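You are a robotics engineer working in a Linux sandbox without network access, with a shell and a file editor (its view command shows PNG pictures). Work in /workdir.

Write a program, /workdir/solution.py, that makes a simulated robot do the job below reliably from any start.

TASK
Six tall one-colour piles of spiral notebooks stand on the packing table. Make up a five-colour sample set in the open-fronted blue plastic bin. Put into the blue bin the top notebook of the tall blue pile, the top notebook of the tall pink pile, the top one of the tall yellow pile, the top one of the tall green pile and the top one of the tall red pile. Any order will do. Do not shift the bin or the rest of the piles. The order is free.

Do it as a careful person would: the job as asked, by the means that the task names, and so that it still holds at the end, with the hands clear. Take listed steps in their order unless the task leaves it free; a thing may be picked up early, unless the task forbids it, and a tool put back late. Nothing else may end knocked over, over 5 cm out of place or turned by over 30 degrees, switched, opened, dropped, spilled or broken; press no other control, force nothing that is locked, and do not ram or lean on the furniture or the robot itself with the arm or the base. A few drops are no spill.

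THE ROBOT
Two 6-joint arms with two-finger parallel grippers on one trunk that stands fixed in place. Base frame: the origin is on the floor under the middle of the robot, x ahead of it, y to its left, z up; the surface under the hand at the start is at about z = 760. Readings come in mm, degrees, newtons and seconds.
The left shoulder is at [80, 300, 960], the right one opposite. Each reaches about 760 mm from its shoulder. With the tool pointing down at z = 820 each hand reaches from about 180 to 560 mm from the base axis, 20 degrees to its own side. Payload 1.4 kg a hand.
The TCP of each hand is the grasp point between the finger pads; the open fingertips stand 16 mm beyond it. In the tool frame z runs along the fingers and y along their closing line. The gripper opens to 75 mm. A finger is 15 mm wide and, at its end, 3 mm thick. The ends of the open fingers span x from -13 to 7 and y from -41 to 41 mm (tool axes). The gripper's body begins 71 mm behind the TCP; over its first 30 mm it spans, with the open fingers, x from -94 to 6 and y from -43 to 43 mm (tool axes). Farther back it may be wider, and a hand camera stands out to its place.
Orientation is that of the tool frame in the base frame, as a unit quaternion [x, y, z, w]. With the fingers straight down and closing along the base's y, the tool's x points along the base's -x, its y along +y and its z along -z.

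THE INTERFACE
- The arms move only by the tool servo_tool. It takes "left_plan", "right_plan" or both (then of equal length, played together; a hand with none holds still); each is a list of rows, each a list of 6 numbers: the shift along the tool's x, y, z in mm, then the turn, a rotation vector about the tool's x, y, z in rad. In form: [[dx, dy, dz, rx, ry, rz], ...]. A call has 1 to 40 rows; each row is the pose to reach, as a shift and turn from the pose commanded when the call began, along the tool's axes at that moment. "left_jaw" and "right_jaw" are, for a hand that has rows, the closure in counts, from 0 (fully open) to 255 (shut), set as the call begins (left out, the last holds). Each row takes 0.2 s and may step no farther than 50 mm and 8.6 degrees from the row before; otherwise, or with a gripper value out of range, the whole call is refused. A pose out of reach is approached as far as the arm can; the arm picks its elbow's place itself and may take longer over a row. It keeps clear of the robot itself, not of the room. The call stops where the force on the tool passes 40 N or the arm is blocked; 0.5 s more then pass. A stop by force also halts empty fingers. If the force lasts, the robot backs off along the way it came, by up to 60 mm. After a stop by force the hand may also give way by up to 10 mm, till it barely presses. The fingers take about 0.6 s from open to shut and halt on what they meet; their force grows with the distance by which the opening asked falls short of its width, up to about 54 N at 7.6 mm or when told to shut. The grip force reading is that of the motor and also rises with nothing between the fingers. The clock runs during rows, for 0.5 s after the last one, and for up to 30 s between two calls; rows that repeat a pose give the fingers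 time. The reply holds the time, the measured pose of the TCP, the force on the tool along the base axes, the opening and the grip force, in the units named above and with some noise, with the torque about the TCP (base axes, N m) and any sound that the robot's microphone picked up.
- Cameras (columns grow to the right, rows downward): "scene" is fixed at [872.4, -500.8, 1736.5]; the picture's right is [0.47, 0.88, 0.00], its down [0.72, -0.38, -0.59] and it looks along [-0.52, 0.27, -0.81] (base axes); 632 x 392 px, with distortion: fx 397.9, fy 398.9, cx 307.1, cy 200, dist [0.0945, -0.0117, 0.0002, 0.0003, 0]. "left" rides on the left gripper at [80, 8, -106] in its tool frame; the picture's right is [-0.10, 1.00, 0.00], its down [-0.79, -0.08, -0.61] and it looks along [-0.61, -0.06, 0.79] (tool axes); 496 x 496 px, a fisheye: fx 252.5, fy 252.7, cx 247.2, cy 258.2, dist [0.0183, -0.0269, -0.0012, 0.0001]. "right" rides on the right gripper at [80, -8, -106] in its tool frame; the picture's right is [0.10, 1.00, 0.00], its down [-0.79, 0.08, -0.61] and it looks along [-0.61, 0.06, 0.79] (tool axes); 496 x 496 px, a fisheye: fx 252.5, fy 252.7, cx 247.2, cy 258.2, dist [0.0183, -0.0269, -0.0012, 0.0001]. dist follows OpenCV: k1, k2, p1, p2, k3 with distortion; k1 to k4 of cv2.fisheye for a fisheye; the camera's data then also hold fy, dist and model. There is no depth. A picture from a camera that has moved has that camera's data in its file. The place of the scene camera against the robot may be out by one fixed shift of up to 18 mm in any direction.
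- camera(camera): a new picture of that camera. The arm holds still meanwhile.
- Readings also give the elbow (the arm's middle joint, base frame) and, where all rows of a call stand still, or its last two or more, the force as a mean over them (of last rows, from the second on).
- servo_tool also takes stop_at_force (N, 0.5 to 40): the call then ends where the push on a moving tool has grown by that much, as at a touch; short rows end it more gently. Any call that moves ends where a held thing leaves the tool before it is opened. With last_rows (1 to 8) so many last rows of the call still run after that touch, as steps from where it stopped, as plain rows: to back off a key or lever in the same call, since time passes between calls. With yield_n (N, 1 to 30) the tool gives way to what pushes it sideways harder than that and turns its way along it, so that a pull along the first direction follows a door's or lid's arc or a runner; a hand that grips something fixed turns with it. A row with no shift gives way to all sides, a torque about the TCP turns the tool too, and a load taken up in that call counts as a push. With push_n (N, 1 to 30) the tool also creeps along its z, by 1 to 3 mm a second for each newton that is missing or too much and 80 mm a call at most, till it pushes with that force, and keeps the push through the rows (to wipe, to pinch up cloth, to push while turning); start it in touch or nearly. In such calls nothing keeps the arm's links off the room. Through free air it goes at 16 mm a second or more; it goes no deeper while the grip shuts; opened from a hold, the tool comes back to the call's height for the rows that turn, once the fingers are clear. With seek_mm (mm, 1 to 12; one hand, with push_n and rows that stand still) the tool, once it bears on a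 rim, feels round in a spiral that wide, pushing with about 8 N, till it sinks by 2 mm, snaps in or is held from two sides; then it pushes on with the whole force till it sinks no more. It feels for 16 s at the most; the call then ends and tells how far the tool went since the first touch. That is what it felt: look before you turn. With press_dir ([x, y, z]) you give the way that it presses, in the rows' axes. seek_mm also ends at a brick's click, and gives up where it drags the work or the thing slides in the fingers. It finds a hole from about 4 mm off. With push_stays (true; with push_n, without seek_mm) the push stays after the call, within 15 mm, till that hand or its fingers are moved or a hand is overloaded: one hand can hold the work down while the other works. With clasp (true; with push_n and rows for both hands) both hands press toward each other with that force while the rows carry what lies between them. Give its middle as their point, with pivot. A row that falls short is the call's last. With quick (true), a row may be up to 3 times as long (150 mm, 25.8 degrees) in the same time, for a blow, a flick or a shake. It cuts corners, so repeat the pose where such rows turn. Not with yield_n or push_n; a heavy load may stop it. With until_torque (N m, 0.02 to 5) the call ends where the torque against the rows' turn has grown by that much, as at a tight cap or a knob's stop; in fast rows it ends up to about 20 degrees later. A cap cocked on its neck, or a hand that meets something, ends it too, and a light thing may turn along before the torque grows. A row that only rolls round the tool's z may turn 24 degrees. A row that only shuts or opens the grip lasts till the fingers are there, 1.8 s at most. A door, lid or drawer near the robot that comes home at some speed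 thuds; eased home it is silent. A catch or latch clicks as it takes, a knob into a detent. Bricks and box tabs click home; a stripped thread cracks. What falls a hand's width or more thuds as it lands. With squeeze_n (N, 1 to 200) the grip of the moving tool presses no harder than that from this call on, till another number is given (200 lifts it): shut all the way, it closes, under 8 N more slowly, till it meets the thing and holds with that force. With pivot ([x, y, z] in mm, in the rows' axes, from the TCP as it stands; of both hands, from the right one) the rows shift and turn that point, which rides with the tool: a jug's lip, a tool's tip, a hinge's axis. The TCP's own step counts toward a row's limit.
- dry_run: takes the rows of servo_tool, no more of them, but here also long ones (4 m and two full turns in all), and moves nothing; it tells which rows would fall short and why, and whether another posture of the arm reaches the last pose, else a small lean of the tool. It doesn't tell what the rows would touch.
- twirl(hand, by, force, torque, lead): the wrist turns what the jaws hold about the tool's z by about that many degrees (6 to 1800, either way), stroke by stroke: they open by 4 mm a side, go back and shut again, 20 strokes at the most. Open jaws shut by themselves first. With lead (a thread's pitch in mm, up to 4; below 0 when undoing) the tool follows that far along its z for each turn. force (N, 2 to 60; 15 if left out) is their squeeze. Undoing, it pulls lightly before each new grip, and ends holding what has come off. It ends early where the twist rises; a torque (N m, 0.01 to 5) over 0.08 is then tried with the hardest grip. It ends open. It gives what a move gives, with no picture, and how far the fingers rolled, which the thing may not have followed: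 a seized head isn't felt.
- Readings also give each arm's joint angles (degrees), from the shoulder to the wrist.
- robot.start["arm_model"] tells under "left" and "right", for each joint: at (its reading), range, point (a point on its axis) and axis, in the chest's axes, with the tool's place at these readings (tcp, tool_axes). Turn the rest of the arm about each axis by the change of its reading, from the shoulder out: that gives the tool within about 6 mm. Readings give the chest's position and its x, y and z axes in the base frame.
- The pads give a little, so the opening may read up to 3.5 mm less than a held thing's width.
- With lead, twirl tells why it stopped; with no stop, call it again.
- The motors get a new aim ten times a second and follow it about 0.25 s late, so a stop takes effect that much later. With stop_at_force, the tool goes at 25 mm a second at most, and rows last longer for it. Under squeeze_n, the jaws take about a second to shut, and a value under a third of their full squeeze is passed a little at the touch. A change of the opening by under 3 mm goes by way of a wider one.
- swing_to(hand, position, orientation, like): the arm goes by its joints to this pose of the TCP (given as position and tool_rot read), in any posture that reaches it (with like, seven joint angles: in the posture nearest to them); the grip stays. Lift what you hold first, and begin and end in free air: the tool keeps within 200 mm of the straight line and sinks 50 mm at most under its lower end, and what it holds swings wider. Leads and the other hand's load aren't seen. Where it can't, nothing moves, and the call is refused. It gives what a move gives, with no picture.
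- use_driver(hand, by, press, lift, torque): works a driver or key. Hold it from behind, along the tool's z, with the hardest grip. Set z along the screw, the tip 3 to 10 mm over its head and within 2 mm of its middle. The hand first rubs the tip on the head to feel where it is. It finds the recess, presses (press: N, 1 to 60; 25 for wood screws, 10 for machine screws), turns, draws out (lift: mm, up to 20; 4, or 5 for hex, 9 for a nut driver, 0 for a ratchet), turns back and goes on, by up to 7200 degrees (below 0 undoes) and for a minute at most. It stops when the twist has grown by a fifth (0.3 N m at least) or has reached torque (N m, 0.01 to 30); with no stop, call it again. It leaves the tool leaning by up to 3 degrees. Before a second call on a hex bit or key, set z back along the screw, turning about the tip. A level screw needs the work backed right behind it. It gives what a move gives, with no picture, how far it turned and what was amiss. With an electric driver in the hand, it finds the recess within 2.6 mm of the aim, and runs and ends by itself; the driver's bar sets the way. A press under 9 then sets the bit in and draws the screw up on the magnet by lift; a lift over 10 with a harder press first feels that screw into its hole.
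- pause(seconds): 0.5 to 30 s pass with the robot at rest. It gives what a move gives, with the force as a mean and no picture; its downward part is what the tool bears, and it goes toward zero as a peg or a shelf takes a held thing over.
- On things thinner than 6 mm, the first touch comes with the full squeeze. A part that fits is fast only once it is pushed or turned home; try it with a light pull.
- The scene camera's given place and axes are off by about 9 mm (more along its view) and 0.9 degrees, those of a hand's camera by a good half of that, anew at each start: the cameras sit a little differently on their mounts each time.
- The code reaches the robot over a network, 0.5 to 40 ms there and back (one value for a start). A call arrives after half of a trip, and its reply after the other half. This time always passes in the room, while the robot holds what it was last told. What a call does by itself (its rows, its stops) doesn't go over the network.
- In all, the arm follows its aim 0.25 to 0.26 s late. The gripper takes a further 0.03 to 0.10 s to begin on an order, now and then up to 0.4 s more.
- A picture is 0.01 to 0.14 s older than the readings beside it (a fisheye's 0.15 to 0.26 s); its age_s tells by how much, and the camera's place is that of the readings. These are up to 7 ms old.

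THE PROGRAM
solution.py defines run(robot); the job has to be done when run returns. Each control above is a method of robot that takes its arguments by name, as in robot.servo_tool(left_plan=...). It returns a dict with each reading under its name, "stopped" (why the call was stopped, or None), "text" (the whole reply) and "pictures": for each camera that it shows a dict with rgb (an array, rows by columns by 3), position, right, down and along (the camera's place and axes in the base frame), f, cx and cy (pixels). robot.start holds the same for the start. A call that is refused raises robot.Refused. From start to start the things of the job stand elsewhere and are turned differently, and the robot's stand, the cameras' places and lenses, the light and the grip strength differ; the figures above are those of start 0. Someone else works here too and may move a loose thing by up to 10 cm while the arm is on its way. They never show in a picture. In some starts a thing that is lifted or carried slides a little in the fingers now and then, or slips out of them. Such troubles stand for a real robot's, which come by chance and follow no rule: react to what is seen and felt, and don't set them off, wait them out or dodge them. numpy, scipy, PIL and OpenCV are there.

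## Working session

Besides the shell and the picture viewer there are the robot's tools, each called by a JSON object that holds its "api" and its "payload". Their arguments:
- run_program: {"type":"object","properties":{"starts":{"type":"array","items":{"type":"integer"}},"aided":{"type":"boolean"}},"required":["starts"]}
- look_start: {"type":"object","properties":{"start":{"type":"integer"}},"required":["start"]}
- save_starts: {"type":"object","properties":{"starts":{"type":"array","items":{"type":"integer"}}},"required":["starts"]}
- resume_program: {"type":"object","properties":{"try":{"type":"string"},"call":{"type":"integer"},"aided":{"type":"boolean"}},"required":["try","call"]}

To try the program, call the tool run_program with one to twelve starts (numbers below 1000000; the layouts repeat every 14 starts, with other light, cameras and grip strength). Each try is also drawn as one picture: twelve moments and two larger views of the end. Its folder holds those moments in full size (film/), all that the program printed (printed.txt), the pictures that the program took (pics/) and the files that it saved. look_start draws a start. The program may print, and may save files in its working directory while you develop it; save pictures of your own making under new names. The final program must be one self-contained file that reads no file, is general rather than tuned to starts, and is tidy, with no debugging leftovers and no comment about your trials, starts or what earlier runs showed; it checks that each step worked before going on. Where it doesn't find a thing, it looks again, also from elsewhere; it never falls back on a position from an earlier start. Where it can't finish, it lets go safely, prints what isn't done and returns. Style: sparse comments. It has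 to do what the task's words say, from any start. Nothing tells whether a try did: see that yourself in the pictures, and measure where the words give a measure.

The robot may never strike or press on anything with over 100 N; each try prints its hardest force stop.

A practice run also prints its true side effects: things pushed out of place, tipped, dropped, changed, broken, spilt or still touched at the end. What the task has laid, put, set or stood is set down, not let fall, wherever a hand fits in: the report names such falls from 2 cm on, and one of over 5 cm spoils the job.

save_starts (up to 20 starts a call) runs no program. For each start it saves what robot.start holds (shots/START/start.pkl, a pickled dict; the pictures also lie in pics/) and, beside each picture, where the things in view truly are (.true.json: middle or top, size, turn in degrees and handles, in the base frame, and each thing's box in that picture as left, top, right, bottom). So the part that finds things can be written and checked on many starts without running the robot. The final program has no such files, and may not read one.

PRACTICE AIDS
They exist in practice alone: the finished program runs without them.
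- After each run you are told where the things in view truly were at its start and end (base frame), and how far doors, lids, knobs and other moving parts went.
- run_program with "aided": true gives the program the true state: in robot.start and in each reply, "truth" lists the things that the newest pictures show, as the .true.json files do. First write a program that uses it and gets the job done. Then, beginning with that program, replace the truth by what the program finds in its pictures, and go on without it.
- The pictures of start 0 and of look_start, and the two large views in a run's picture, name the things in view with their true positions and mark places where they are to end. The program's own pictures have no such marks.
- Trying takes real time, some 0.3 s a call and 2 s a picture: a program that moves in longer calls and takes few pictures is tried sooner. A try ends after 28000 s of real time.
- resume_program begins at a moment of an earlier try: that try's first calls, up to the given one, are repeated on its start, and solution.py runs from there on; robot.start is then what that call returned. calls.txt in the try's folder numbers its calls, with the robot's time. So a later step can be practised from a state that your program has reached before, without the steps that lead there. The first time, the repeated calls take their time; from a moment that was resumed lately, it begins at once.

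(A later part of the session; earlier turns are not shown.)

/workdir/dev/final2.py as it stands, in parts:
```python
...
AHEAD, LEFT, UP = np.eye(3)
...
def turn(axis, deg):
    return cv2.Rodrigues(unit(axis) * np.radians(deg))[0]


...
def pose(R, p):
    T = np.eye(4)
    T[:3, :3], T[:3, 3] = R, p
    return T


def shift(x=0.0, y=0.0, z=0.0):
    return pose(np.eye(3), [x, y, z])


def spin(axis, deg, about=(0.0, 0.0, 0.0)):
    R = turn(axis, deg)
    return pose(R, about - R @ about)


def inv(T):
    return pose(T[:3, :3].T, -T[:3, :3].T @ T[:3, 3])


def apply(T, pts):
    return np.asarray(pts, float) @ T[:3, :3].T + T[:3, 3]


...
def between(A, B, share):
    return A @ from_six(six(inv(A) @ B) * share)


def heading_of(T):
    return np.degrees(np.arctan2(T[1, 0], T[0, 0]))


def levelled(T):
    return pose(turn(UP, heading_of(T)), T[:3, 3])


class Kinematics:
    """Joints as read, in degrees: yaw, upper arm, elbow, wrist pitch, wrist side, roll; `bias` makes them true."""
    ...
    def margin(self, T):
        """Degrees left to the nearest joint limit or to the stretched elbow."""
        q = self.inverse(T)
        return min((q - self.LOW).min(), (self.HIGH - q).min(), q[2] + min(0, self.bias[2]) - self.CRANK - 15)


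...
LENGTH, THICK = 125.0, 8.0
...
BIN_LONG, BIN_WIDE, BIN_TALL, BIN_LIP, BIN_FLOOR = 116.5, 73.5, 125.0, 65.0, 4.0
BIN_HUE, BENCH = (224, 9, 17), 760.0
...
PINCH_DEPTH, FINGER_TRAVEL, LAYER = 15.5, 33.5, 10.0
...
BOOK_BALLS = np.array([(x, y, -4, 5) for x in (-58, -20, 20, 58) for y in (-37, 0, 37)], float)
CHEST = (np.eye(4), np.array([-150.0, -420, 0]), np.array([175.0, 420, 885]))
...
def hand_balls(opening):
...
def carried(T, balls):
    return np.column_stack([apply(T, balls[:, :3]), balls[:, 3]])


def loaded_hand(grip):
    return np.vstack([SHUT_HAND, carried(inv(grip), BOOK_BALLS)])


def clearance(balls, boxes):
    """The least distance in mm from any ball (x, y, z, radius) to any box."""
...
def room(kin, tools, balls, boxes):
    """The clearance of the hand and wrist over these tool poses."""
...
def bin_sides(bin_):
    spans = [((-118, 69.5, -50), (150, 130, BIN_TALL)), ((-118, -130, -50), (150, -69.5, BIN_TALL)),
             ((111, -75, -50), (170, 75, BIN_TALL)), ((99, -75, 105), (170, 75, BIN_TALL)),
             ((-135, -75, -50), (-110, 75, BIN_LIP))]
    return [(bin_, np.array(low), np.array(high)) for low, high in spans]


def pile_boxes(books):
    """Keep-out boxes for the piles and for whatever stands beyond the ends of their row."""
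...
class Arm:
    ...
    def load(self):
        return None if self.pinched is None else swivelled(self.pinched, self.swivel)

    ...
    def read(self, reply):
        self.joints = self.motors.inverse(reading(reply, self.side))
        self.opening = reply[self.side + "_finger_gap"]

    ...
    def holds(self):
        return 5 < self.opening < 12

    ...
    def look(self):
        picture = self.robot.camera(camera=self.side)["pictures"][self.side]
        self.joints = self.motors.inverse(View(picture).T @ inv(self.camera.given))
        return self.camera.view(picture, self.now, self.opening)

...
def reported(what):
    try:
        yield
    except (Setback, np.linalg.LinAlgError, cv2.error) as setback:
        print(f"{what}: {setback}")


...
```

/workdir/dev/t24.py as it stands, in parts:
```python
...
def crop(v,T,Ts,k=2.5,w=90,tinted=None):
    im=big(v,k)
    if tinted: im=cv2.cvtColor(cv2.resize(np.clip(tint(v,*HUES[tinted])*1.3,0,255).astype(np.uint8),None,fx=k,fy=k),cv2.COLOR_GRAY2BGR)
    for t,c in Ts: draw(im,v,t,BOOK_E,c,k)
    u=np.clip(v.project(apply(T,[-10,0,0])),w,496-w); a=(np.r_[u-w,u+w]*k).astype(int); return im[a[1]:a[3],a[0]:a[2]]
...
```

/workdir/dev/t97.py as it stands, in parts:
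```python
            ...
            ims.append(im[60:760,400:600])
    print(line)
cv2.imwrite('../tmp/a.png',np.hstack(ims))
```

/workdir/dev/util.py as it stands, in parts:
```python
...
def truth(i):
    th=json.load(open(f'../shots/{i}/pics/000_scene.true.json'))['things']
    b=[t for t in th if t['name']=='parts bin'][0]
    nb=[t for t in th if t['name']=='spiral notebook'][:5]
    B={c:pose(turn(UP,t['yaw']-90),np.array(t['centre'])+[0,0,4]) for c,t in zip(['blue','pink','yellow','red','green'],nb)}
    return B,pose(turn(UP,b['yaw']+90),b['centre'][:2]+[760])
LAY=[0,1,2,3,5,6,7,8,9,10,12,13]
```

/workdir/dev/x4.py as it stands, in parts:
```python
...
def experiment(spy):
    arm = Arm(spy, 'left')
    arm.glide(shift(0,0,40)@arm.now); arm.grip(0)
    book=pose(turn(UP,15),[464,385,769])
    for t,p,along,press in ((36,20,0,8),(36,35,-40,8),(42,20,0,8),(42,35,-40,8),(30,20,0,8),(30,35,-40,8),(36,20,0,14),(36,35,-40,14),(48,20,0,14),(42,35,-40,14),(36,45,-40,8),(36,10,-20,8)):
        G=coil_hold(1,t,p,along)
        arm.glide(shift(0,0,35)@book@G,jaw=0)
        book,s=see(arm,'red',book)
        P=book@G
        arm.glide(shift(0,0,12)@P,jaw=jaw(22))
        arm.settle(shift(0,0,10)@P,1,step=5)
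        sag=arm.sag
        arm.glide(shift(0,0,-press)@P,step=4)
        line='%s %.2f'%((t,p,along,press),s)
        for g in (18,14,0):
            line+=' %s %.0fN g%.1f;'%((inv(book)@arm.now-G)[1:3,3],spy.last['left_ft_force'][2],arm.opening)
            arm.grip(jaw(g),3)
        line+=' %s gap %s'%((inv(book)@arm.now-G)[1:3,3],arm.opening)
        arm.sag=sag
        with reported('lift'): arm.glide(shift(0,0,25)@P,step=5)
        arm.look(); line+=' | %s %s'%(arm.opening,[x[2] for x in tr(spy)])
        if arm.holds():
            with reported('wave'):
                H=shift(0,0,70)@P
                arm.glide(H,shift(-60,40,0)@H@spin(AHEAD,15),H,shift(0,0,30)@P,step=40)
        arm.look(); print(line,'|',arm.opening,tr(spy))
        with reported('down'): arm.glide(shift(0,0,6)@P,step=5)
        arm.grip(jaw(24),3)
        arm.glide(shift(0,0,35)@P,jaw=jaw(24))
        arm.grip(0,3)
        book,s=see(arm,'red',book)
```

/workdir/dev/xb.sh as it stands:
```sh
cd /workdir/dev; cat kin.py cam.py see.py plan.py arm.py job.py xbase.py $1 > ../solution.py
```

{"api": "resume_program", "payload": {"try": "032_start157", "call": 240, "aided": true}}

```text
start 157: the program ran to its end; ended at 424 s after 31 calls; force stops 1, the hardest at 40 N; side effects: none; picture: runs/035_start157/film.png
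truly, at the start (base frame, mm): spiral notebook middle [715.0, -75.0, 906.0], turned 90.0 degrees; parts bin middle [399.0, 61.0, 822.0], turned -113.0 degrees; spiral notebook middle [720.0, 28.0, 906.0], turned 90.0 degrees; spiral notebook middle [715.0, 142.0, 896.0], turned 90.0 degrees; spiral notebook middle [719.0, 372.0, 924.0], turned 90.0 degrees; spiral notebook middle [714.0, 262.0, 916.0], turned 90.0 degrees; far ear of the mailer box flap middle [572.0, -299.0, 826.0], turned to 0.0 degrees (shut 95.0, open 0.0); mailer box flap middle [681.0, -295.0, 826.0], turned to 0.1 degrees (shut 100.0, open 0.0); wrapped exercise book pack middle [696.0, -382.0, 854.0], turned -68.0 degrees; exercise book middle [688.0, -407.0, 832.0], turned -70.0 degrees; notebook cover middle [714.0, 267.0, 919.0], turned to -0.0 degrees (shut 0.0, open 185.0); notebook cover middle [719.0, 376.0, 928.0], turned to -0.0 degrees (shut 0.0, open 185.0); spiral notebook middle [732.0, 278.0, 896.0], turned -90.0 degrees; notebook cover middle [732.0, 273.0, 900.0], turned to -0.0 degrees (shut 0.0, open 185.0); stiff spiral notebook middle [733.0, 277.0, 878.0], turned -88.0 degrees; mailer box lid middle [696.0, -451.0, 826.0], turned to -0.0 degrees (shut 0.0, open 170.0)
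truly, at the end (base frame, mm): parts bin middle [399.0, 61.0, 822.0], turned -113.0 degrees; spiral notebook middle [436.0, 58.0, 789.0], turned 64.0 degrees; spiral notebook middle [441.0, 488.0, 765.0], turned 104.0 degrees; spiral notebook middle [448.0, 65.0, 798.0], turned 61.0 degrees; notebook cover middle [459.0, 416.0, 765.0], turned to 170.5 degrees (shut 0.0, open 185.0); notebook cover middle [450.0, 70.0, 802.0], turned to -0.0 degrees (shut 0.0, open 185.0); notebook cover middle [438.0, 62.0, 793.0], turned to -0.0 degrees (shut 0.0, open 185.0); stiff spiral notebook middle [742.0, 370.0, 774.0], turned 90.0 degrees; stiff spiral notebook middle [741.0, 369.0, 808.0], turned 91.0 degrees; stiff spiral notebook middle [742.0, 386.0, 765.0], turned -90.0 degrees; stiff spiral notebook middle [744.0, 369.0, 791.0], turned 92.0 degrees; stiff spiral notebook middle [743.0, 385.0, 800.0], turned -90.0 degrees; stiff spiral notebook middle [744.0, 386.0, 783.0], turned -91.0 degrees; stiff spiral notebook middle [742.0, 370.0, 826.0], turned 87.0 degrees; stiff spiral notebook middle [746.0, 385.0, 818.0], turned -90.0 degrees; stiff spiral notebook middle [744.0, 385.0, 835.0], turned -90.0 degrees
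truly, parts that move: far ear of the mailer box flap turns from 95 (shut) to 0 (open) degrees: 0 at the start, 0 to 0 on the way, 0 at the end; mailer box flap turns from 100 (shut) to 0 (open) degrees: 0.1 at the start, 0.1 to 0.1 on the way, 0.1 at the end; notebook cover turns from 0 (shut) to 185 (open) degrees: -0 at the start, -0 to -0 on the way, -0 at the end; notebook cover turns from 0 (shut) to 185 (open) degrees: -0 at the start, -0 to -0 on the way, -0 at the end; notebook cover turns from 0 (shut) to 185 (open) degrees: -0 at the start, -0 to -0 on the way, -0 at the end; mailer box lid turns from 0 (shut) to 170 (open) degrees: -0 at the start, -0 to -0 on the way, -0 at the end; notebook cover turns from 0 (shut) to 185 (open) degrees: -0 at the start, -0 to 170.5 on the way, 170.5 at the end; notebook cover turns from 0 (shut) to 185 (open) degrees: -0 at the start, -0 to -0 on the way, -0 at the end
(36, 20, 0, 8) 0.86 [-0.3  0.2] 6N g21.4; [-0.8 -0.4] 5N g18.3; [-0.9 -1.2] 4N g14.5; [ 0.7 -0.8] gap 10.7 | 10.7 [178] | 10.9 [([460.0, 410.0, 836.0], 104.0, 179)]
down: the left arm stopped in row 12 (left hand): the held thing left the tool; the commanded pose is now the measured one
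Setback('the left arm stopped in row 2 (left hand): the force on the tool passed its limit at 40 N (the readings are from after the stop); the commanded pose is now the measured one')
```

```bash
cd /workdir/runs; python3 - <<'E'
import pickle
for run in ('032','033','034','035'):
    L=pickle.load(open(run+'_start157/log.pkl','rb')); print(run); gap=None
    for k,r in L[1:]:
        if k=='move': gap=r['left_finger_gap']
        if k=='look' and gap and 5<gap<12:
            print('  ',gap,[(u['name'][-5:],u['centre'],u.get('tilt'),{a:b for a,b in u.items() if a not in('name','centre','tilt','size','yaw','foot_top_z')},u.get('size')) for u in r['truth'] if 'notebook' in u['name'] and u['centre'][0]<520 and u['centre'][1]>300])
E
python3 - <<'E'
from PIL import Image
import glob
fs=sorted(glob.glob('/workdir/runs/035_start157/pics/*_left.png')); print(fs)
m=Image.new('RGB',(1500,500))
for i,f in enumerate(fs[1:4]): m.paste(Image.open(f).crop((80,60,420,400)).resize((500,500),Image.BICUBIC),(i*500,0))
m.save('/workdir/tmp/m.png')
E
```

```text
032
   10.3 [('ebook', [456.0, 375.0, 777.0], 172, {}, [82.0, 125.0, 12.0]), ('cover', [455.0, 379.0, 769.0], None, {'handles': [[447.0, 413.0, 761.0]], 'moves': 'turns', 'axis': [-0.97, -0.23, 0.0], 'pivot': [464.0, 342.0, 782.0], 'now': 5.6, 'shut_open': [0.0, 185.0]}, None)]
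   10.9 [('ebook', [454.0, 374.0, 780.0], 178, {}, [82.0, 125.0, 12.0]), ('cover', [453.0, 377.0, 769.0], None, {'handles': [[445.0, 411.0, 762.0]], 'moves': 'turns', 'axis': [-0.97, -0.24, 0.02], 'pivot': [462.0, 340.0, 781.0], 'now': 10.3, 'shut_open': [0.0, 185.0]}, None)]
   10.5 [('ebook', [458.0, 381.0, 777.0], 178, {}, [82.0, 125.0, 12.0]), ('cover', [457.0, 385.0, 767.0], None, {'handles': [[448.0, 419.0, 761.0]], 'moves': 'turns', 'axis': [-0.97, -0.25, 0.01], 'pivot': [467.0, 348.0, 778.0], 'now': 8.9, 'shut_open': [0.0, 185.0]}, None)]
   10.5 [('ebook', [460.0, 381.0, 777.0], 178, {}, [82.0, 125.0, 12.0]), ('cover', [459.0, 385.0, 767.0], None, {'handles': [[450.0, 419.0, 761.0]], 'moves': 'turns', 'axis': [-0.97, -0.26, 0.0], 'pivot': [469.0, 348.0, 779.0], 'now': 8.6, 'shut_open': [0.0, 185.0]}, None)]
033
   9.4 [('ebook', [457.0, 412.0, 789.0], 177, {}, [82.0, 125.0, 12.0]), ('cover', [457.0, 413.0, 773.0], None, {'handles': [[452.0, 446.0, 761.0]], 'moves': 'turns', 'axis': [-0.99, -0.16, 0.0], 'pivot': [463.0, 378.0, 791.0], 'now': 17.7, 'shut_open': [0.0, 185.0]}, None)]
   10.7 [('ebook', [460.0, 443.0, 789.0], 177, {}, [82.0, 125.0, 12.0]), ('cover', [460.0, 444.0, 774.0], None, {'handles': [[458.0, 478.0, 761.0]], 'moves': 'turns', 'axis': [-1.0, -0.09, -0.02], 'pivot': [463.0, 409.0, 791.0], 'now': 17.3, 'shut_open': [0.0, 185.0]}, None)]
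034
   9.4 [('ebook', [463.0, 396.0, 786.0], 168, {}, [82.0, 125.0, 12.0]), ('cover', [462.0, 397.0, 774.0], None, {'handles': [[455.0, 429.0, 761.0]], 'moves': 'turns', 'axis': [-0.98, -0.22, 0.0], 'pivot': [470.0, 362.0, 793.0], 'now': 10.2, 'shut_open': [0.0, 185.0]}, None)]
035
   10.7 [('ebook', [457.0, 399.0, 785.0], 178, {}, [82.0, 125.0, 12.0]), ('cover', [456.0, 401.0, 772.0], None, {'handles': [[448.0, 434.0, 761.0]], 'moves': 'turns', 'axis': [-0.97, -0.24, 0.02], 'pivot': [465.0, 365.0, 787.0], 'now': 14.3, 'shut_open': [0.0, 185.0]}, None)]
   10.9 [('ebook', [460.0, 410.0, 836.0], 179, {}, [82.0, 125.0, 12.0]), ('cover', [468.0, 376.0, 796.0], None, {'handles': [[468.0, 380.0, 760.0]], 'moves': 'turns', 'axis': [-0.97, -0.24, 0.0], 'pivot': [469.0, 376.0, 835.0], 'now': 85.3, 'shut_open': [0.0, 185.0]}, None)]
['/workdir/runs/035_start157/pics/280_left.png', '/workdir/runs/035_start157/pics/281_left.png', '/workdir/runs/035_start157/pics/286_left.png', '/workdir/runs/035_start157/pics/295_left.png', '/workdir/runs/035_start157/pics/297_left.png', '/workdir/runs/035_start157/pics/303_left.png', '/workdir/runs/035_start157/pics/305_left.png']
```

View /workdir/tmp/m.png

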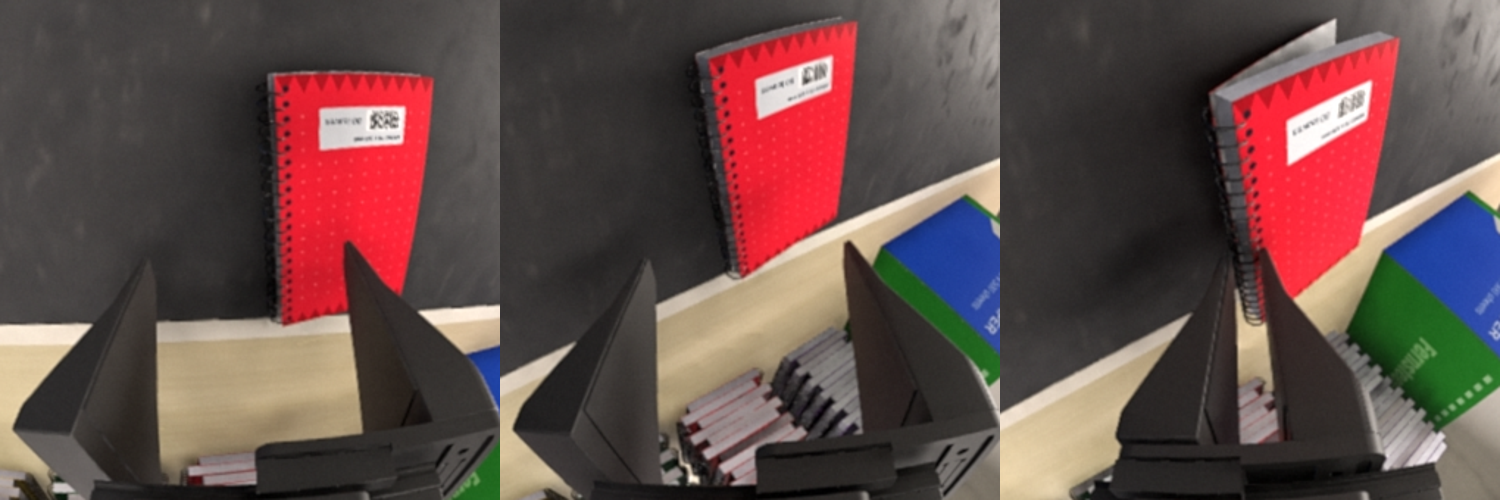

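```bash
cd /workdir/dev; python3 - <<'E'
s=open('x4.py').read()
a=s.index("        if arm.holds():\n            with reported('wave')"); b=s.index("        with reported('down')")
s=s[:a]+"        print(line)\n"+s[b:]
s=s.replace("shift(0,0,25)@P,step=5)\n        arm.look()","shift(0,0,28)@P,step=8)\n        arm.look()")
s=s.replace("(36,45,-40,8),(36,10,-20,8))","(36,45,-40,8),(36,10,-20,8),(30,10,0,12),(25,20,0,12),(33,28,30,10),(33,28,-20,10))")
open('x4.py','w').write(s)
E
sh xb.sh x4.py
```

```text
(no output)
```

{"api": "resume_program", "payload": {"try": "032_start157", "call": 240, "aided": true}}

```text
start 157: the program ran to its end; ended at 507 s after 107 calls; force stops 1, the hardest at 40 N; side effects: none; picture: runs/036_start157/film.png
truly, at the start (base frame, mm): spiral notebook middle [715.0, -75.0, 906.0], turned 90.0 degrees; parts bin middle [399.0, 61.0, 822.0], turned -113.0 degrees; spiral notebook middle [720.0, 28.0, 906.0], turned 90.0 degrees; spiral notebook middle [715.0, 142.0, 896.0], turned 90.0 degrees; spiral notebook middle [719.0, 372.0, 924.0], turned 90.0 degrees; spiral notebook middle [714.0, 262.0, 916.0], turned 90.0 degrees; far ear of the mailer box flap middle [572.0, -299.0, 826.0], turned to 0.0 degrees (shut 95.0, open 0.0); mailer box flap middle [681.0, -295.0, 826.0], turned to 0.1 degrees (shut 100.0, open 0.0); wrapped exercise book pack middle [696.0, -382.0, 854.0], turned -68.0 degrees; exercise book middle [688.0, -407.0, 832.0], turned -70.0 degrees; notebook cover middle [714.0, 267.0, 919.0], turned to -0.0 degrees (shut 0.0, open 185.0); notebook cover middle [719.0, 376.0, 928.0], turned to -0.0 degrees (shut 0.0, open 185.0); spiral notebook middle [732.0, 278.0, 896.0], turned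 -90.0 degrees; notebook cover middle [732.0, 273.0, 900.0], turned to -0.0 degrees (shut 0.0, open 185.0); stiff spiral notebook middle [733.0, 277.0, 878.0], turned -88.0 degrees; mailer box lid middle [696.0, -451.0, 826.0], turned to -0.0 degrees (shut 0.0, open 170.0)
truly, at the end (base frame, mm): parts bin middle [399.0, 61.0, 822.0], turned -113.0 degrees; spiral notebook middle [436.0, 58.0, 789.0], turned 64.0 degrees; spiral notebook middle [449.0, 409.0, 765.0], turned 100.0 degrees; spiral notebook middle [448.0, 65.0, 798.0], turned 61.0 degrees; notebook cover middle [448.0, 414.0, 761.0], turned to -0.0 degrees (shut 0.0, open 185.0); stiff spiral notebook middle [742.0, 370.0, 774.0], turned 90.0 degrees; stiff spiral notebook middle [741.0, 369.0, 808.0], turned 91.0 degrees; stiff spiral notebook middle [742.0, 386.0, 765.0], turned -90.0 degrees; stiff spiral notebook middle [743.0, 385.0, 800.0], turned -90.0 degrees; stiff spiral notebook middle [744.0, 369.0, 791.0], turned 92.0 degrees; stiff spiral notebook middle [744.0, 386.0, 783.0], turned -91.0 degrees; stiff spiral notebook middle [742.0, 370.0, 826.0], turned 87.0 degrees; stiff spiral notebook middle [746.0, 385.0, 818.0], turned -90.0 degrees; stiff spiral notebook middle [744.0, 385.0, 835.0], turned -90.0 degrees; stiff spiral notebook middle [747.0, 369.0, 843.0], turned 87.0 degrees; stiff spiral notebook middle [744.0, 385.0, 852.0], turned -92.0 degrees
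truly, parts that move: far ear of the mailer box flap turns from 95 (shut) to 0 (open) degrees: 0 at the start, 0 to 0 on the way, 0 at the end; mailer box flap turns from 100 (shut) to 0 (open) degrees: 0.1 at the start, 0.1 to 0.1 on the way, 0.1 at the end; notebook cover turns from 0 (shut) to 185 (open) degrees: -0 at the start, -0 to -0 on the way, -0 at the end; notebook cover turns from 0 (shut) to 185 (open) degrees: -0 at the start, -0 to -0 on the way, -0 at the end; notebook cover turns from 0 (shut) to 185 (open) degrees: -0 at the start, -0 to -0 on the way, -0 at the end; mailer box lid turns from 0 (shut) to 170 (open) degrees: -0 at the start, -0 to -0 on the way, -0 at the end; notebook cover turns from 0 (shut) to 185 (open) degrees: -0 at the start, -0 to 17.1 on the way, -0 at the end; notebook cover turns from 0 (shut) to 185 (open) degrees: -0 at the start, -0 to -0 on the way, -0 at the end
(36, 20, 0, 8) 0.87 [ 0.6 -0.1] 5N g21.4; [ 0.2 -1.2] 4N g17.2; [-0.3 -1.5] 3N g14.5; [ 1.2 -0.9] gap 10.5 | 10.1 [173]
(36, 35, -40, 8) 0.92 [0.9 0.2] 6N g21.8; [ 1.1 -1.1] 6N g17.6; [ 0.2 -1.2] 4N g13.7; [ 0.9 -0.7] gap 10.3 | 9.7 [174]
(42, 20, 0, 8) 0.85 [0.6 1.6] 5N g21.6; [0.  0.6] 6N g17.4; [-0.1 -0.4] 5N g14.3; [ 0.3 -0.7] gap 10.5 | 10.5 [177]
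(42, 35, -40, 8) 0.92 [1.9 1.6] 7N g21.8; [1.2 0.4] 7N g17.4; [-0.9 -0.6] 4N g14.7; [0.6 0.1] gap 9.2 | 9.2 [176]
(30, 20, 0, 8) 0.83 [-0.2 -0.5] 5N g21.6; [-0.6 -0.9] 4N g17.6; [ 0.3 -0.6] 4N g14.3; [-1.1 -1.1] gap 0.0 | 0.0 [179]
(30, 35, -40, 8) 0.91 [-0.1 -0.9] 6N g22.3; [-0.2 -1.9] 5N g18.3; [-0.4 -0.8] 4N g14.3; [ 0.3 -0.5] gap 10.9 | 10.9 [178]
down: the left arm stopped in row 6 (left hand): the held thing left the tool; the commanded pose is now the measured one
Setback('the left arm stopped in row 2 (left hand): the force on the tool passed its limit at 40 N (the readings are from after the stop); the commanded pose is now the measured one')
```

```bash
cd /workdir/dev; cp final2.py ../solution.py; mkdir -p v2; cp kin.py cam.py see.py plan.py arm.py job.py dbg.py v2/
cat > fall.py <<'E'


# A notebook that lies flat is wider than the fingers open; only its coil stands out enough to be nipped.
COIL, COIL_TILT, COVER_SPAN, NIP_OPENING = np.array([0.0, -35.0, -THICK / 2]), 38.0, 78.0, 22.0
NARROW_HAND = hand_balls(NIP_OPENING)
SURFACE = (np.eye(4), np.array([0.0, -1500, 0]), np.array([1500.0, 1500, BENCH]))

Nip = namedtuple("Nip", "roll pitch")
Lay = namedtuple("Lay", "hover arc out lying")
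NIPS = [Nip(roll, pitch) for pitch in (20, -20, 0, 35, -35) for roll in (0, 180)]


def pointing(pitch, roll):
    """The tool with the lowest corner of its fingertips at the origin, pitched from straight down toward x."""
    R = turn(LEFT, -pitch) @ np.array([-AHEAD, LEFT, -UP]).T @ turn(UP, roll)
    return pose(R, -min((R @ (x, 0, 16) for x in (4.7, -10.3)), key=lambda corner: corner[2]))


def toward(kin, point):
    return spin(UP, np.degrees(np.arctan2(*(point - kin.foot)[1::-1])))


def coil_hold(nip):
    return shift(*COIL - nip.pitch * AHEAD) @ spin(AHEAD, COIL_TILT) @ pointing(nip.pitch, nip.roll)


def slack(kin, tools, boxes):
    """The least of the joints' margin and the clearance of a narrowed hand whose tips may touch the table."""
    reach = np.inf
    for T in tools:
        reach = min(reach, 2 * kin.margin(T))
        if reach < 0:
            return reach
    return min(reach, room(kin, tools, NARROW_HAND, boxes),
               2 * room(kin, tools, NARROW_HAND[NARROW_HAND[:, 2] < -50], [SURFACE]))


def descent(T):
    return [shift(0, 0, rise) @ T for rise in (0, 45, 90, 135)]


def lay_poses(kin, bin_, stack, grip, lay, boxes):
    """Lowers the notebook page edge first, so that its cover hangs shut, and lays it over. Gives poses and a cost."""
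    along, heading, aside, steep = lay
    level = BIN_FLOOR + LAYER * len(stack)
    middle = np.clip(stack[-1][0, 3] if stack else 0, -25, 25) + along
    edge = shift(middle, 0, level) @ spin(UP, heading) @ shift(0, aside)

    def over(deg):
        coil = bin_ @ edge @ spin(AHEAD, -deg) @ shift(0, -COVER_SPAN)
        return coil @ spin(AHEAD, max(0, deg - steep)) @ shift(*-COIL) @ grip

    def raised(T):
        return shift(0, 0, BIN_TALL + 22 - level) @ T

    def space(tools):
        reach = min(map(kin.margin, tools))
        return reach if reach < 3 else min(2 * reach, room(kin, tools, loaded_hand(grip), boxes + bin_sides(bin_)))

    hover, angles = raised(over(90)), [90, 80, 70, 60, 50]
    least = space([hover, between(hover, over(90), 0.5)] + [over(deg) for deg in angles] + [raised(over(50))])
    if least < 7:
        return None, np.inf
    while angles[-1] > 20 and space([over(angles[-1] - 10), raised(over(angles[-1] - 10))]) > 10:
        angles.append(angles[-1] - 10)
    cost = 0.1 * angles[-1] + 0.5 * max(0, 16 - least) + 0.06 * (90 - steep) + 0.03 * (abs(along) + abs(aside - 35))
    arc = [over(deg) for deg in angles]
    return Lay(hover, arc, raised(arc[-1]), edge @ shift(0, -41, LAYER)), cost


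def best_lay(kin, bin_, stack, grip, boxes):
    lays = product((0, -20, 20), (0, 180, 10, -10, 170, 190), (35, 20, 5), (82, 70, 58))
    return min((lay_poses(kin, bin_, stack, grip, lay, boxes) for lay in lays), key=lambda plan: plan[1])


def floor_spots(book, piles):
    """Places on the table in front of the piles, in steps from where the notebook lies."""
    row = levelled(piles[0])
    here, sides = apply(inv(row), book[:3, 3]), [apply(inv(row), T[:3, 3])[1] for T in piles]
    steps = np.mgrid[-280:281:35, -700:701:50, 0:1].reshape(3, -1).T
    x, y, _ = (here + steps).T
    inside = (x > -345) & (x < max(-120, here[0] + 1)) & (y > min(sides) - 170) & (y < max(sides) + 260)
    return steps[inside] @ row[:3, :3].T


def slides_free(book, start, end, boxes):
    def room_at(*shares):
        return clearance(np.vstack([carried(shift(*start + s * (end - start)) @ book, BOOK_BALLS) for s in shares]), boxes)

    return room_at(*np.linspace(0, 1, 12)) >= min(8, room_at(0) - 1)


def drag_poses(kins, book, spots, goals, boxes):
    """The stroke of a fingertip that slides the notebook to one of the goals, or at least toward one.

    Gives the arm's index, the point on the cover, the hand's attitude and the shift.
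    """
    def way_on(spot):
        nearest = sorted(goals, key=lambda goal: np.linalg.norm(goal - spot))[:12]
        return next((np.linalg.norm(g - spot) for g in nearest if slides_free(book, spot, g, boxes)), np.inf)

    hands = []
    for (index, kin), x, yaw, (pitch, roll) in product(enumerate(kins), (0, -42, 42), (0, 25, -25, 50, -50, 75, -75),
                                                       [(15, 0), (33, 0), *product((15, 30, 42, 54), (90, -90))]):
        touch = np.array([x, 3.0, 0])
        hand = toward(kin, book[:3, 3]) @ spin(UP, yaw) @ pointing(pitch, roll)
        start = shift(*apply(book, touch)) @ hand
        space = slack(kin, descent(start), boxes)
        if space > 8:
            hands.append((min(space, 30) - 0.05 * (abs(x) + abs(yaw) + pitch), index, touch, hand, start))
    hands.sort(key=lambda hand: -hand[0])
    moves = [(np.linalg.norm(spot) + 1.5 * way_on(spot), spot) for spot in spots
             if 30 < np.linalg.norm(spot) < 300 and slides_free(book, 0 * spot, spot, boxes)]
    for cost, spot in sorted(moves, key=lambda move: move[0]):
        for _, index, touch, hand, start in hands * int(cost < np.inf):
            stroke = descent(shift(*spot) @ start) + [shift(*share * spot) @ start for share in (0.2, 0.4, 0.6, 0.8)]
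            if slack(kins[index], stroke, boxes) > 8:
                return index, touch, hand, spot
    return None
E
cat > t103.py <<'E'
__name__='x'; exec(open('t23.py').read()); exec(open('fall.py').read())
import time
kins=[Kinematics('left'),Kinematics('right')]
for lay in LAY[int(sys.argv[1])::2]:
    i=lay+14*3 if lay+42<=55 else lay+28
    B,bin_=truth(i)
    boxes=pile_boxes(B.values())+[CHEST]
    t=time.time(); out=''
    for n in (4,2):
      for k in kins:
        out+=' | '+' '.join('%4.1f'%min(99,best_lay(k,bin_,[shift(35,0,10)]*n,coil_hold(nip),boxes)[1]) for nip in NIPS[:10]).replace('99.0',' -')
      out+='\n          '
    print(i,bin_[:2,3],round(heading_of(bin_)),'%.0fs'%(time.time()-t),'\n          ',out.rstrip(),flush=True)
E
(python3 t103.py 0 > ../tmp/o0 & python3 t103.py 1 > ../tmp/o1; wait); cat ../tmp/o0 ../tmp/o1
```

```text
42 [425.   8.] -69 7s 
            |  -  -  -  6.2  -  -  6.5  -  -  6.2 |  6.5  -  -  -  8.4  7.0  8.4  -  -  -
           |  -  -  -  9.2  -  - 10.0  -  -  9.6 |  9.2  -  -  -  - 10.1  -  -  -  -
44 [492. -18.] -55 5s 
            |  -  -  -  -  -  -  6.5  -  -  6.2 |  -  -  -  -  -  -  -  -  -  -
           |  -  -  -  -  -  - 10.0  -  -  9.6 |  -  -  -  -  -  -  -  -  -  -
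47 [434. 160.] 1 6s 
            |  6.2  -  -  8.5 10.2  -  6.2  -  -  6.2 |  -  -  -  -  -  -  -  -  -  -
           |  9.2  -  -  9.4  -  -  9.6  -  -  9.6 |  -  -  -  -  -  -  -  -  -  -
49 [457. 362.] -170 6s 
            |  6.2  -  -  6.2  -  -  8.4  -  -  8.4 |  -  -  -  -  -  -  -  -  -  -
           |  9.2  -  -  9.2  -  -  -  -  -  - |  -  -  -  -  -  -  -  -  -  -
51 [392.  56.] -95 6s 
            |  -  -  7.4  6.2  7.0  7.0  -  -  8.8  6.2 |  6.2  -  -  -  -  -  8.4  -  - 11.6
           |  -  -  -  9.2  9.5  9.1  -  -  -  9.6 |  9.2  -  -  -  -  -  -  -  -  -
54 [ 374. -140.] -83 7s 
            |  -  -  -  -  -  - 12.1  -  -  6.2 |  6.2  -  8.4  9.0  6.2  6.2  8.4  -  -  -
           |  -  -  -  -  -  -  -  -  -  9.6 |  9.2  -  - 10.7  9.1  9.1  -  -  -  -
43 [ 321. -118.] -90 7s 
            |  -  -  -  6.5  -  -  8.6  -  -  6.2 |  6.2  -  9.2  -  6.2  8.8  8.6  -  - 12.3
           |  -  -  -  9.2  -  - 10.0  -  -  9.6 |  9.2  -  -  -  9.1 10.1  -  -  -  -
45 [399.  61.] -23 7s 
            |  6.2  -  -  6.5  -  -  6.2  -  -  6.2 |  -  -  8.4  8.0  8.4  -  -  -  8.8  7.2
           |  9.2  -  -  9.2  -  -  9.6  -  -  9.6 |  -  -  - 10.9  -  -  -  -  -  9.6
48 [418. 184.] 57 7s 
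            |  6.2  7.4  -  8.6  7.0  6.2  6.2  8.8  -  - |  -  -  -  -  -  -  6.5  -  -  6.5
           |  9.2  -  - 10.7  9.1  9.1  9.6  -  -  - |  -  -  -  -  -  -  9.6  -  - 10.0
50 [390.  99.] 45 7s 
            |  6.2  7.4  -  8.6  7.0  6.2  6.2  8.8  -  - |  -  -  -  8.7  -  -  6.2  -  -  6.2
           |  9.2  -  - 10.7  9.1  9.1  9.6  -  -  - |  -  -  - 10.0  -  -  9.6  -  -  9.6
52 [ 344. -140.] -161 6s 
            |  -  -  -  -  -  - 10.4  -  -  - |  6.2  -  -  6.2  -  8.1  9.8  -  -  9.8
           |  -  -  -  -  -  -  -  -  -  - |  9.2  -  -  9.2  -  9.6  -  -  -  -
55 [530. -47.] -43 5s 
            |  -  -  -  -  -  -  6.5  -  -  6.2 |  -  - 10.2  -  -  -  -  - 11.3 10.0
           |  -  -  -  -  -  - 10.0  -  -  9.6 |  -  -  -  -  -  -  -  -  -  -
```

```bash
cd /workdir; ls; ls dev | head -150 | tr '\n' ' '; cat dev/build.sh; wc -l dev/kin.py dev/cam.py dev/see.py dev/plan.py dev/arm.py dev/job.py dev/fall.py
```

```text
dev
pics
runs
shots
solution.py
start0
tmp
arm.py arm0.py arm1.py arm2.py arm3.py build.sh cam.py collect.py collect2.py dbg.py e1.py e2.py fall.py final1.py final2.py job.py job1.py job2.py job3.py job4.py kin.py lint.py mont.py old_tool_axes.py plan.py replay.py see.py see0.py seeA.py seeB.py seeC.py seeD.py seeE.py show.py stats.py strip.py sw.py t1.py t10.py t100.py t101.py t102.py t103.py t11.py t12.py t13.py t14.py t15.py t16.py t17.py t18.py t19.py t2.py t20.py t21.py t22.py t23.py t24.py t25.py t26.py t27.py t28.py t29.py t3.py t30.py t31.py t32.py t33.py t34.py t35.py t36.py t37.py t38.py t39.py t4.py t40.py t41.py t42.py t43.py t44.py t45.py t46.py t47.py t48.py t49.py t5.py t50.py t51.py t52.py t53.py t54.py t55.py t56.py t57.py t58.py t59.py t6.py t60.py t61.py t62.py t63.py t64.py t65.py t66.py t67.py t68.py t7.py t70.py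 t71.py t72.py t73.py t74.py t75.py t76.py t77.py t78.py t79.py t8.py t80.py t81.py t82.py t83.py t84.py t85.py t86.py t87.py t88.py t89.py t9.py t90.py t91.py t92.py t93.py t94.py t95.py t96.py t97.py t98.py util.py v1 v2 x1.py x2.py x3.py x4.py xb.sh xbase.py cd /workdir/dev
if [ "$1" = final ]; then cat kin.py cam.py see.py plan.py arm.py job.py | python3 strip.py > ../solution.py
else cat kin.py cam.py see.py plan.py arm.py job.py dbg.py > ../solution.py; fi
  132 dev/kin.py
   69 dev/cam.py
  446 dev/see.py
  207 dev/plan.py
  147 dev/arm.py
  452 dev/job.py
  119 dev/fall.py
 1572 total
```

```bash
cd /workdir/dev; cat kin.py cam.py
```

```text
"""Pinches the top notebook of five piles by its overhanging end and lays each one into the blue bin."""
from collections import namedtuple
from contextlib import contextmanager
from copy import copy
from itertools import cycle, islice, product

import cv2
import numpy as np
from scipy.optimize import least_squares
from scipy.spatial.transform import Rotation as Rot

AHEAD, LEFT, UP = np.eye(3)


def unit(v):
    return np.asarray(v, float) / np.linalg.norm(v, axis=-1, keepdims=True)


def turn(axis, deg):
    return cv2.Rodrigues(unit(axis) * np.radians(deg))[0]


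def cross(a, b):
    return np.array([a[1] * b[2] - a[2] * b[1], a[2] * b[0] - a[0] * b[2], a[0] * b[1] - a[1] * b[0]])


def pose(R, p):
    T = np.eye(4)
    T[:3, :3], T[:3, 3] = R, p
    return T


def shift(x=0.0, y=0.0, z=0.0):
    return pose(np.eye(3), [x, y, z])


def spin(axis, deg, about=(0.0, 0.0, 0.0)):
    R = turn(axis, deg)
    return pose(R, about - R @ about)


def inv(T):
    return pose(T[:3, :3].T, -T[:3, :3].T @ T[:3, 3])


def apply(T, pts):
    return np.asarray(pts, float) @ T[:3, :3].T + T[:3, 3]


def six(T):
    return np.r_[T[:3, 3], Rot.from_matrix(T[:3, :3]).as_rotvec()]


def from_six(v):
    return pose(cv2.Rodrigues(np.array(v[3:], float))[0], v[:3])


def gap(A, B):
    d = six(inv(A) @ B)
    return np.linalg.norm(d[:3]), np.degrees(np.linalg.norm(d[3:]))


def between(A, B, share):
    return A @ from_six(six(inv(A) @ B) * share)


def heading_of(T):
    return np.degrees(np.arctan2(T[1, 0], T[0, 0]))


def levelled(T):
    return pose(turn(UP, heading_of(T)), T[:3, 3])


class Kinematics:
    """Joints as read, in degrees: yaw, upper arm, elbow, wrist pitch, wrist side, roll; `bias` makes them true."""
    UPPER, FORE, LINK, CRANK = 264.0, 252.2, 74.0, 13.8
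    WRIST = np.array([-44.0, 0.0, -166.3])
    LOW = np.array([-140.0, -88, 20, -88, -88, -118])
    HIGH = np.array([140.0, 118, 175, 88, 88, 118])

    def __init__(self, side):
        self.foot = np.array([60.0, 300.0 if side == "left" else -300.0, 960.0])
        self.bias = np.zeros(6)

    def frames(self, q):
        q = q + self.bias
        yaw = turn(UP, q[0])
        out, normal = yaw[:, 0], yaw[:, 1]

        def along(deg):
            return out * np.sin(np.radians(deg)) + UP * np.cos(np.radians(deg))

        shoulder = self.foot + 20 * out
        elbow = shoulder + self.UPPER * along(q[1])
        pitch = elbow + self.FORE * along(q[1] + q[2] - self.CRANK)
        link = along(q[1] + q[2] + q[3])
        wrist = pitch + self.LINK * link
        across = cross(normal, link)
        R = turn(across, q[4]) @ np.array([across, normal, link]).T @ turn(UP, q[5])
        return shoulder, elbow, pitch, wrist, across, pose(R, wrist - R @ self.WRIST)

    def forward(self, q):
        return self.frames(q)[-1]

    def inverse(self, T):
        R = T[:3, :3]
        w = apply(T, self.WRIST) - self.foot
        yaw = np.arctan2(w[1], w[0])
        out = np.array([np.cos(yaw), np.sin(yaw), 0.0])
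        normal = cross(UP, out)
        total = np.arctan2(R[:, 2] @ out, R[2, 2]) % (2 * np.pi)
        link = out * np.sin(total) + UP * np.cos(total)
        side = -np.degrees(np.arcsin(np.clip(R[:, 2] @ normal, -1, 1)))
        across = cross(normal, link)
        roll = np.degrees(np.arctan2(-across @ R[:, 1], across @ R[:, 0]))
        d = w - 20 * out - self.LINK * link
        r = np.linalg.norm(d)
        c = np.clip((r * r - self.UPPER ** 2 - self.FORE ** 2) / (2 * self.UPPER * self.FORE), -1, 1)
        bend = np.arccos(c)
        upper = np.arctan2(d @ out, d[2]) - np.arctan2(self.FORE * np.sin(bend), self.UPPER + self.FORE * c)
        upper, elbow = np.degrees(upper), np.degrees(bend) + self.CRANK
        return np.array([np.degrees(yaw), upper, elbow, np.degrees(total) - upper - elbow, side, roll]) - self.bias

    def margin(self, T):
        """Degrees left to the nearest joint limit or to the stretched elbow."""
        q = self.inverse(T)
        return min((q - self.LOW).min(), (self.HIGH - q).min(), q[2] + min(0, self.bias[2]) - self.CRANK - 15)


def reading(reply, side):
    return pose(Rot.from_quat(reply[side + "_tool_rot"]).as_matrix(), reply[side + "_position"])


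def balanced(rgb):
    """The picture with its commonest near-grey brought to a slightly warm white, whatever the camera's cast."""
    spots = cv2.GaussianBlur(rgb, (0, 0), 2)[::4, ::4].reshape(-1, 3)
    chroma = np.log(np.vstack([spots[(spots.min(1) > 30) & (spots.max(1) < 235)], np.ones(3)]))
    chroma -= chroma.mean(1, keepdims=True)
    grey = np.zeros(3)
    for _ in range(5):
        grey = np.average(chroma, 0, np.exp(-np.square((chroma - grey) / 0.12).sum(1)))
    gain = np.exp([0.04, 0, -0.07] - grey)
    return np.clip(rgb * gain / gain.min() + 0.5, 0, 255).astype(np.uint8)


class View:
    """One picture with its lens; `T` takes camera coordinates to the base frame."""

    def __init__(self, pic):
        self.rgb = balanced(np.ascontiguousarray(pic["rgb"]))
        u, _, vt = np.linalg.svd(np.c_[pic["right"], pic["down"], pic["along"]])
        self.T = pose(u @ vt, pic["position"])
        self.f = np.array([pic["f"], pic.get("fy", pic["f"])])
        self.c = np.array([pic["cx"], pic["cy"]])
        self.dist = np.array(pic.get("dist", np.zeros(5)), float)
        self.fisheye = pic.get("model") == "fisheye"
        self.free, self.burnt_tint = np.ones(self.rgb.shape[:2], np.float32), 0.0
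        self.K = np.array([[self.f[0], 0, self.c[0]], [0, self.f[1], self.c[1]], [0, 0, 1]])

    def in_glare(self):
        """The same picture, read so that pale and burnt-out colours count as strong ones."""
        twin = copy(self)
        twin.burnt_tint = 90.0
        return twin

    def pixels(self, p):
        """Pixels of points given in camera coordinates."""
        x, y, z = p[..., 0], p[..., 1], p[..., 2]
        k = self.dist
        if self.fisheye:
            r = np.maximum(np.hypot(x, y), 1e-9)
            t = np.arctan2(r, z)
            t2 = np.minimum(t * t, 2.0)
            s = t * (1 + t2 * (k[0] + t2 * (k[1] + t2 * (k[2] + t2 * k[3])))) / r
            return np.stack([x * s, y * s], -1) * self.f + self.c
        x, y = x / np.maximum(z, 1e-3), y / np.maximum(z, 1e-3)
        r2 = np.minimum(x * x + y * y, 2.0)
        s = 1 + r2 * (k[0] + r2 * (k[1] + r2 * k[4]))
        return np.stack([x * s + 2 * k[2] * x * y + k[3] * (r2 + 2 * x * x),
                         y * s + k[2] * (r2 + 2 * y * y) + 2 * k[3] * x * y], -1) * self.f + self.c

    def project(self, pts):
        return self.pixels(apply(inv(self.T), pts))

    def rays(self, uv):
        """Unit rays through pixels, in camera coordinates."""
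        uv = np.asarray(uv, float).reshape(-1, 2)
        if self.fisheye:
            d = (uv - self.c) / self.f
            r = np.maximum(np.linalg.norm(d, axis=1), 1e-9)
            t = np.linspace(0, 1.4, 300)
            k = self.dist
            t = np.interp(r, t * (1 + k[0] * t ** 2 + k[1] * t ** 4 + k[2] * t ** 6 + k[3] * t ** 8), t)
            return np.c_[d * (np.sin(t) / r)[:, None], np.cos(t)]
        d = np.c_[cv2.undistortPoints(uv[:, None], self.K, self.dist)[:, 0], np.ones(len(uv))]
        return d / np.linalg.norm(d, axis=1)[:, None]

    def on_level(self, uv, z):
        d = self.rays(uv) @ self.T[:3, :3].T
        return self.T[:3, 3] + d * ((z - self.T[2, 3]) / np.minimum(d[:, 2], -1e-3))[:, None]
```

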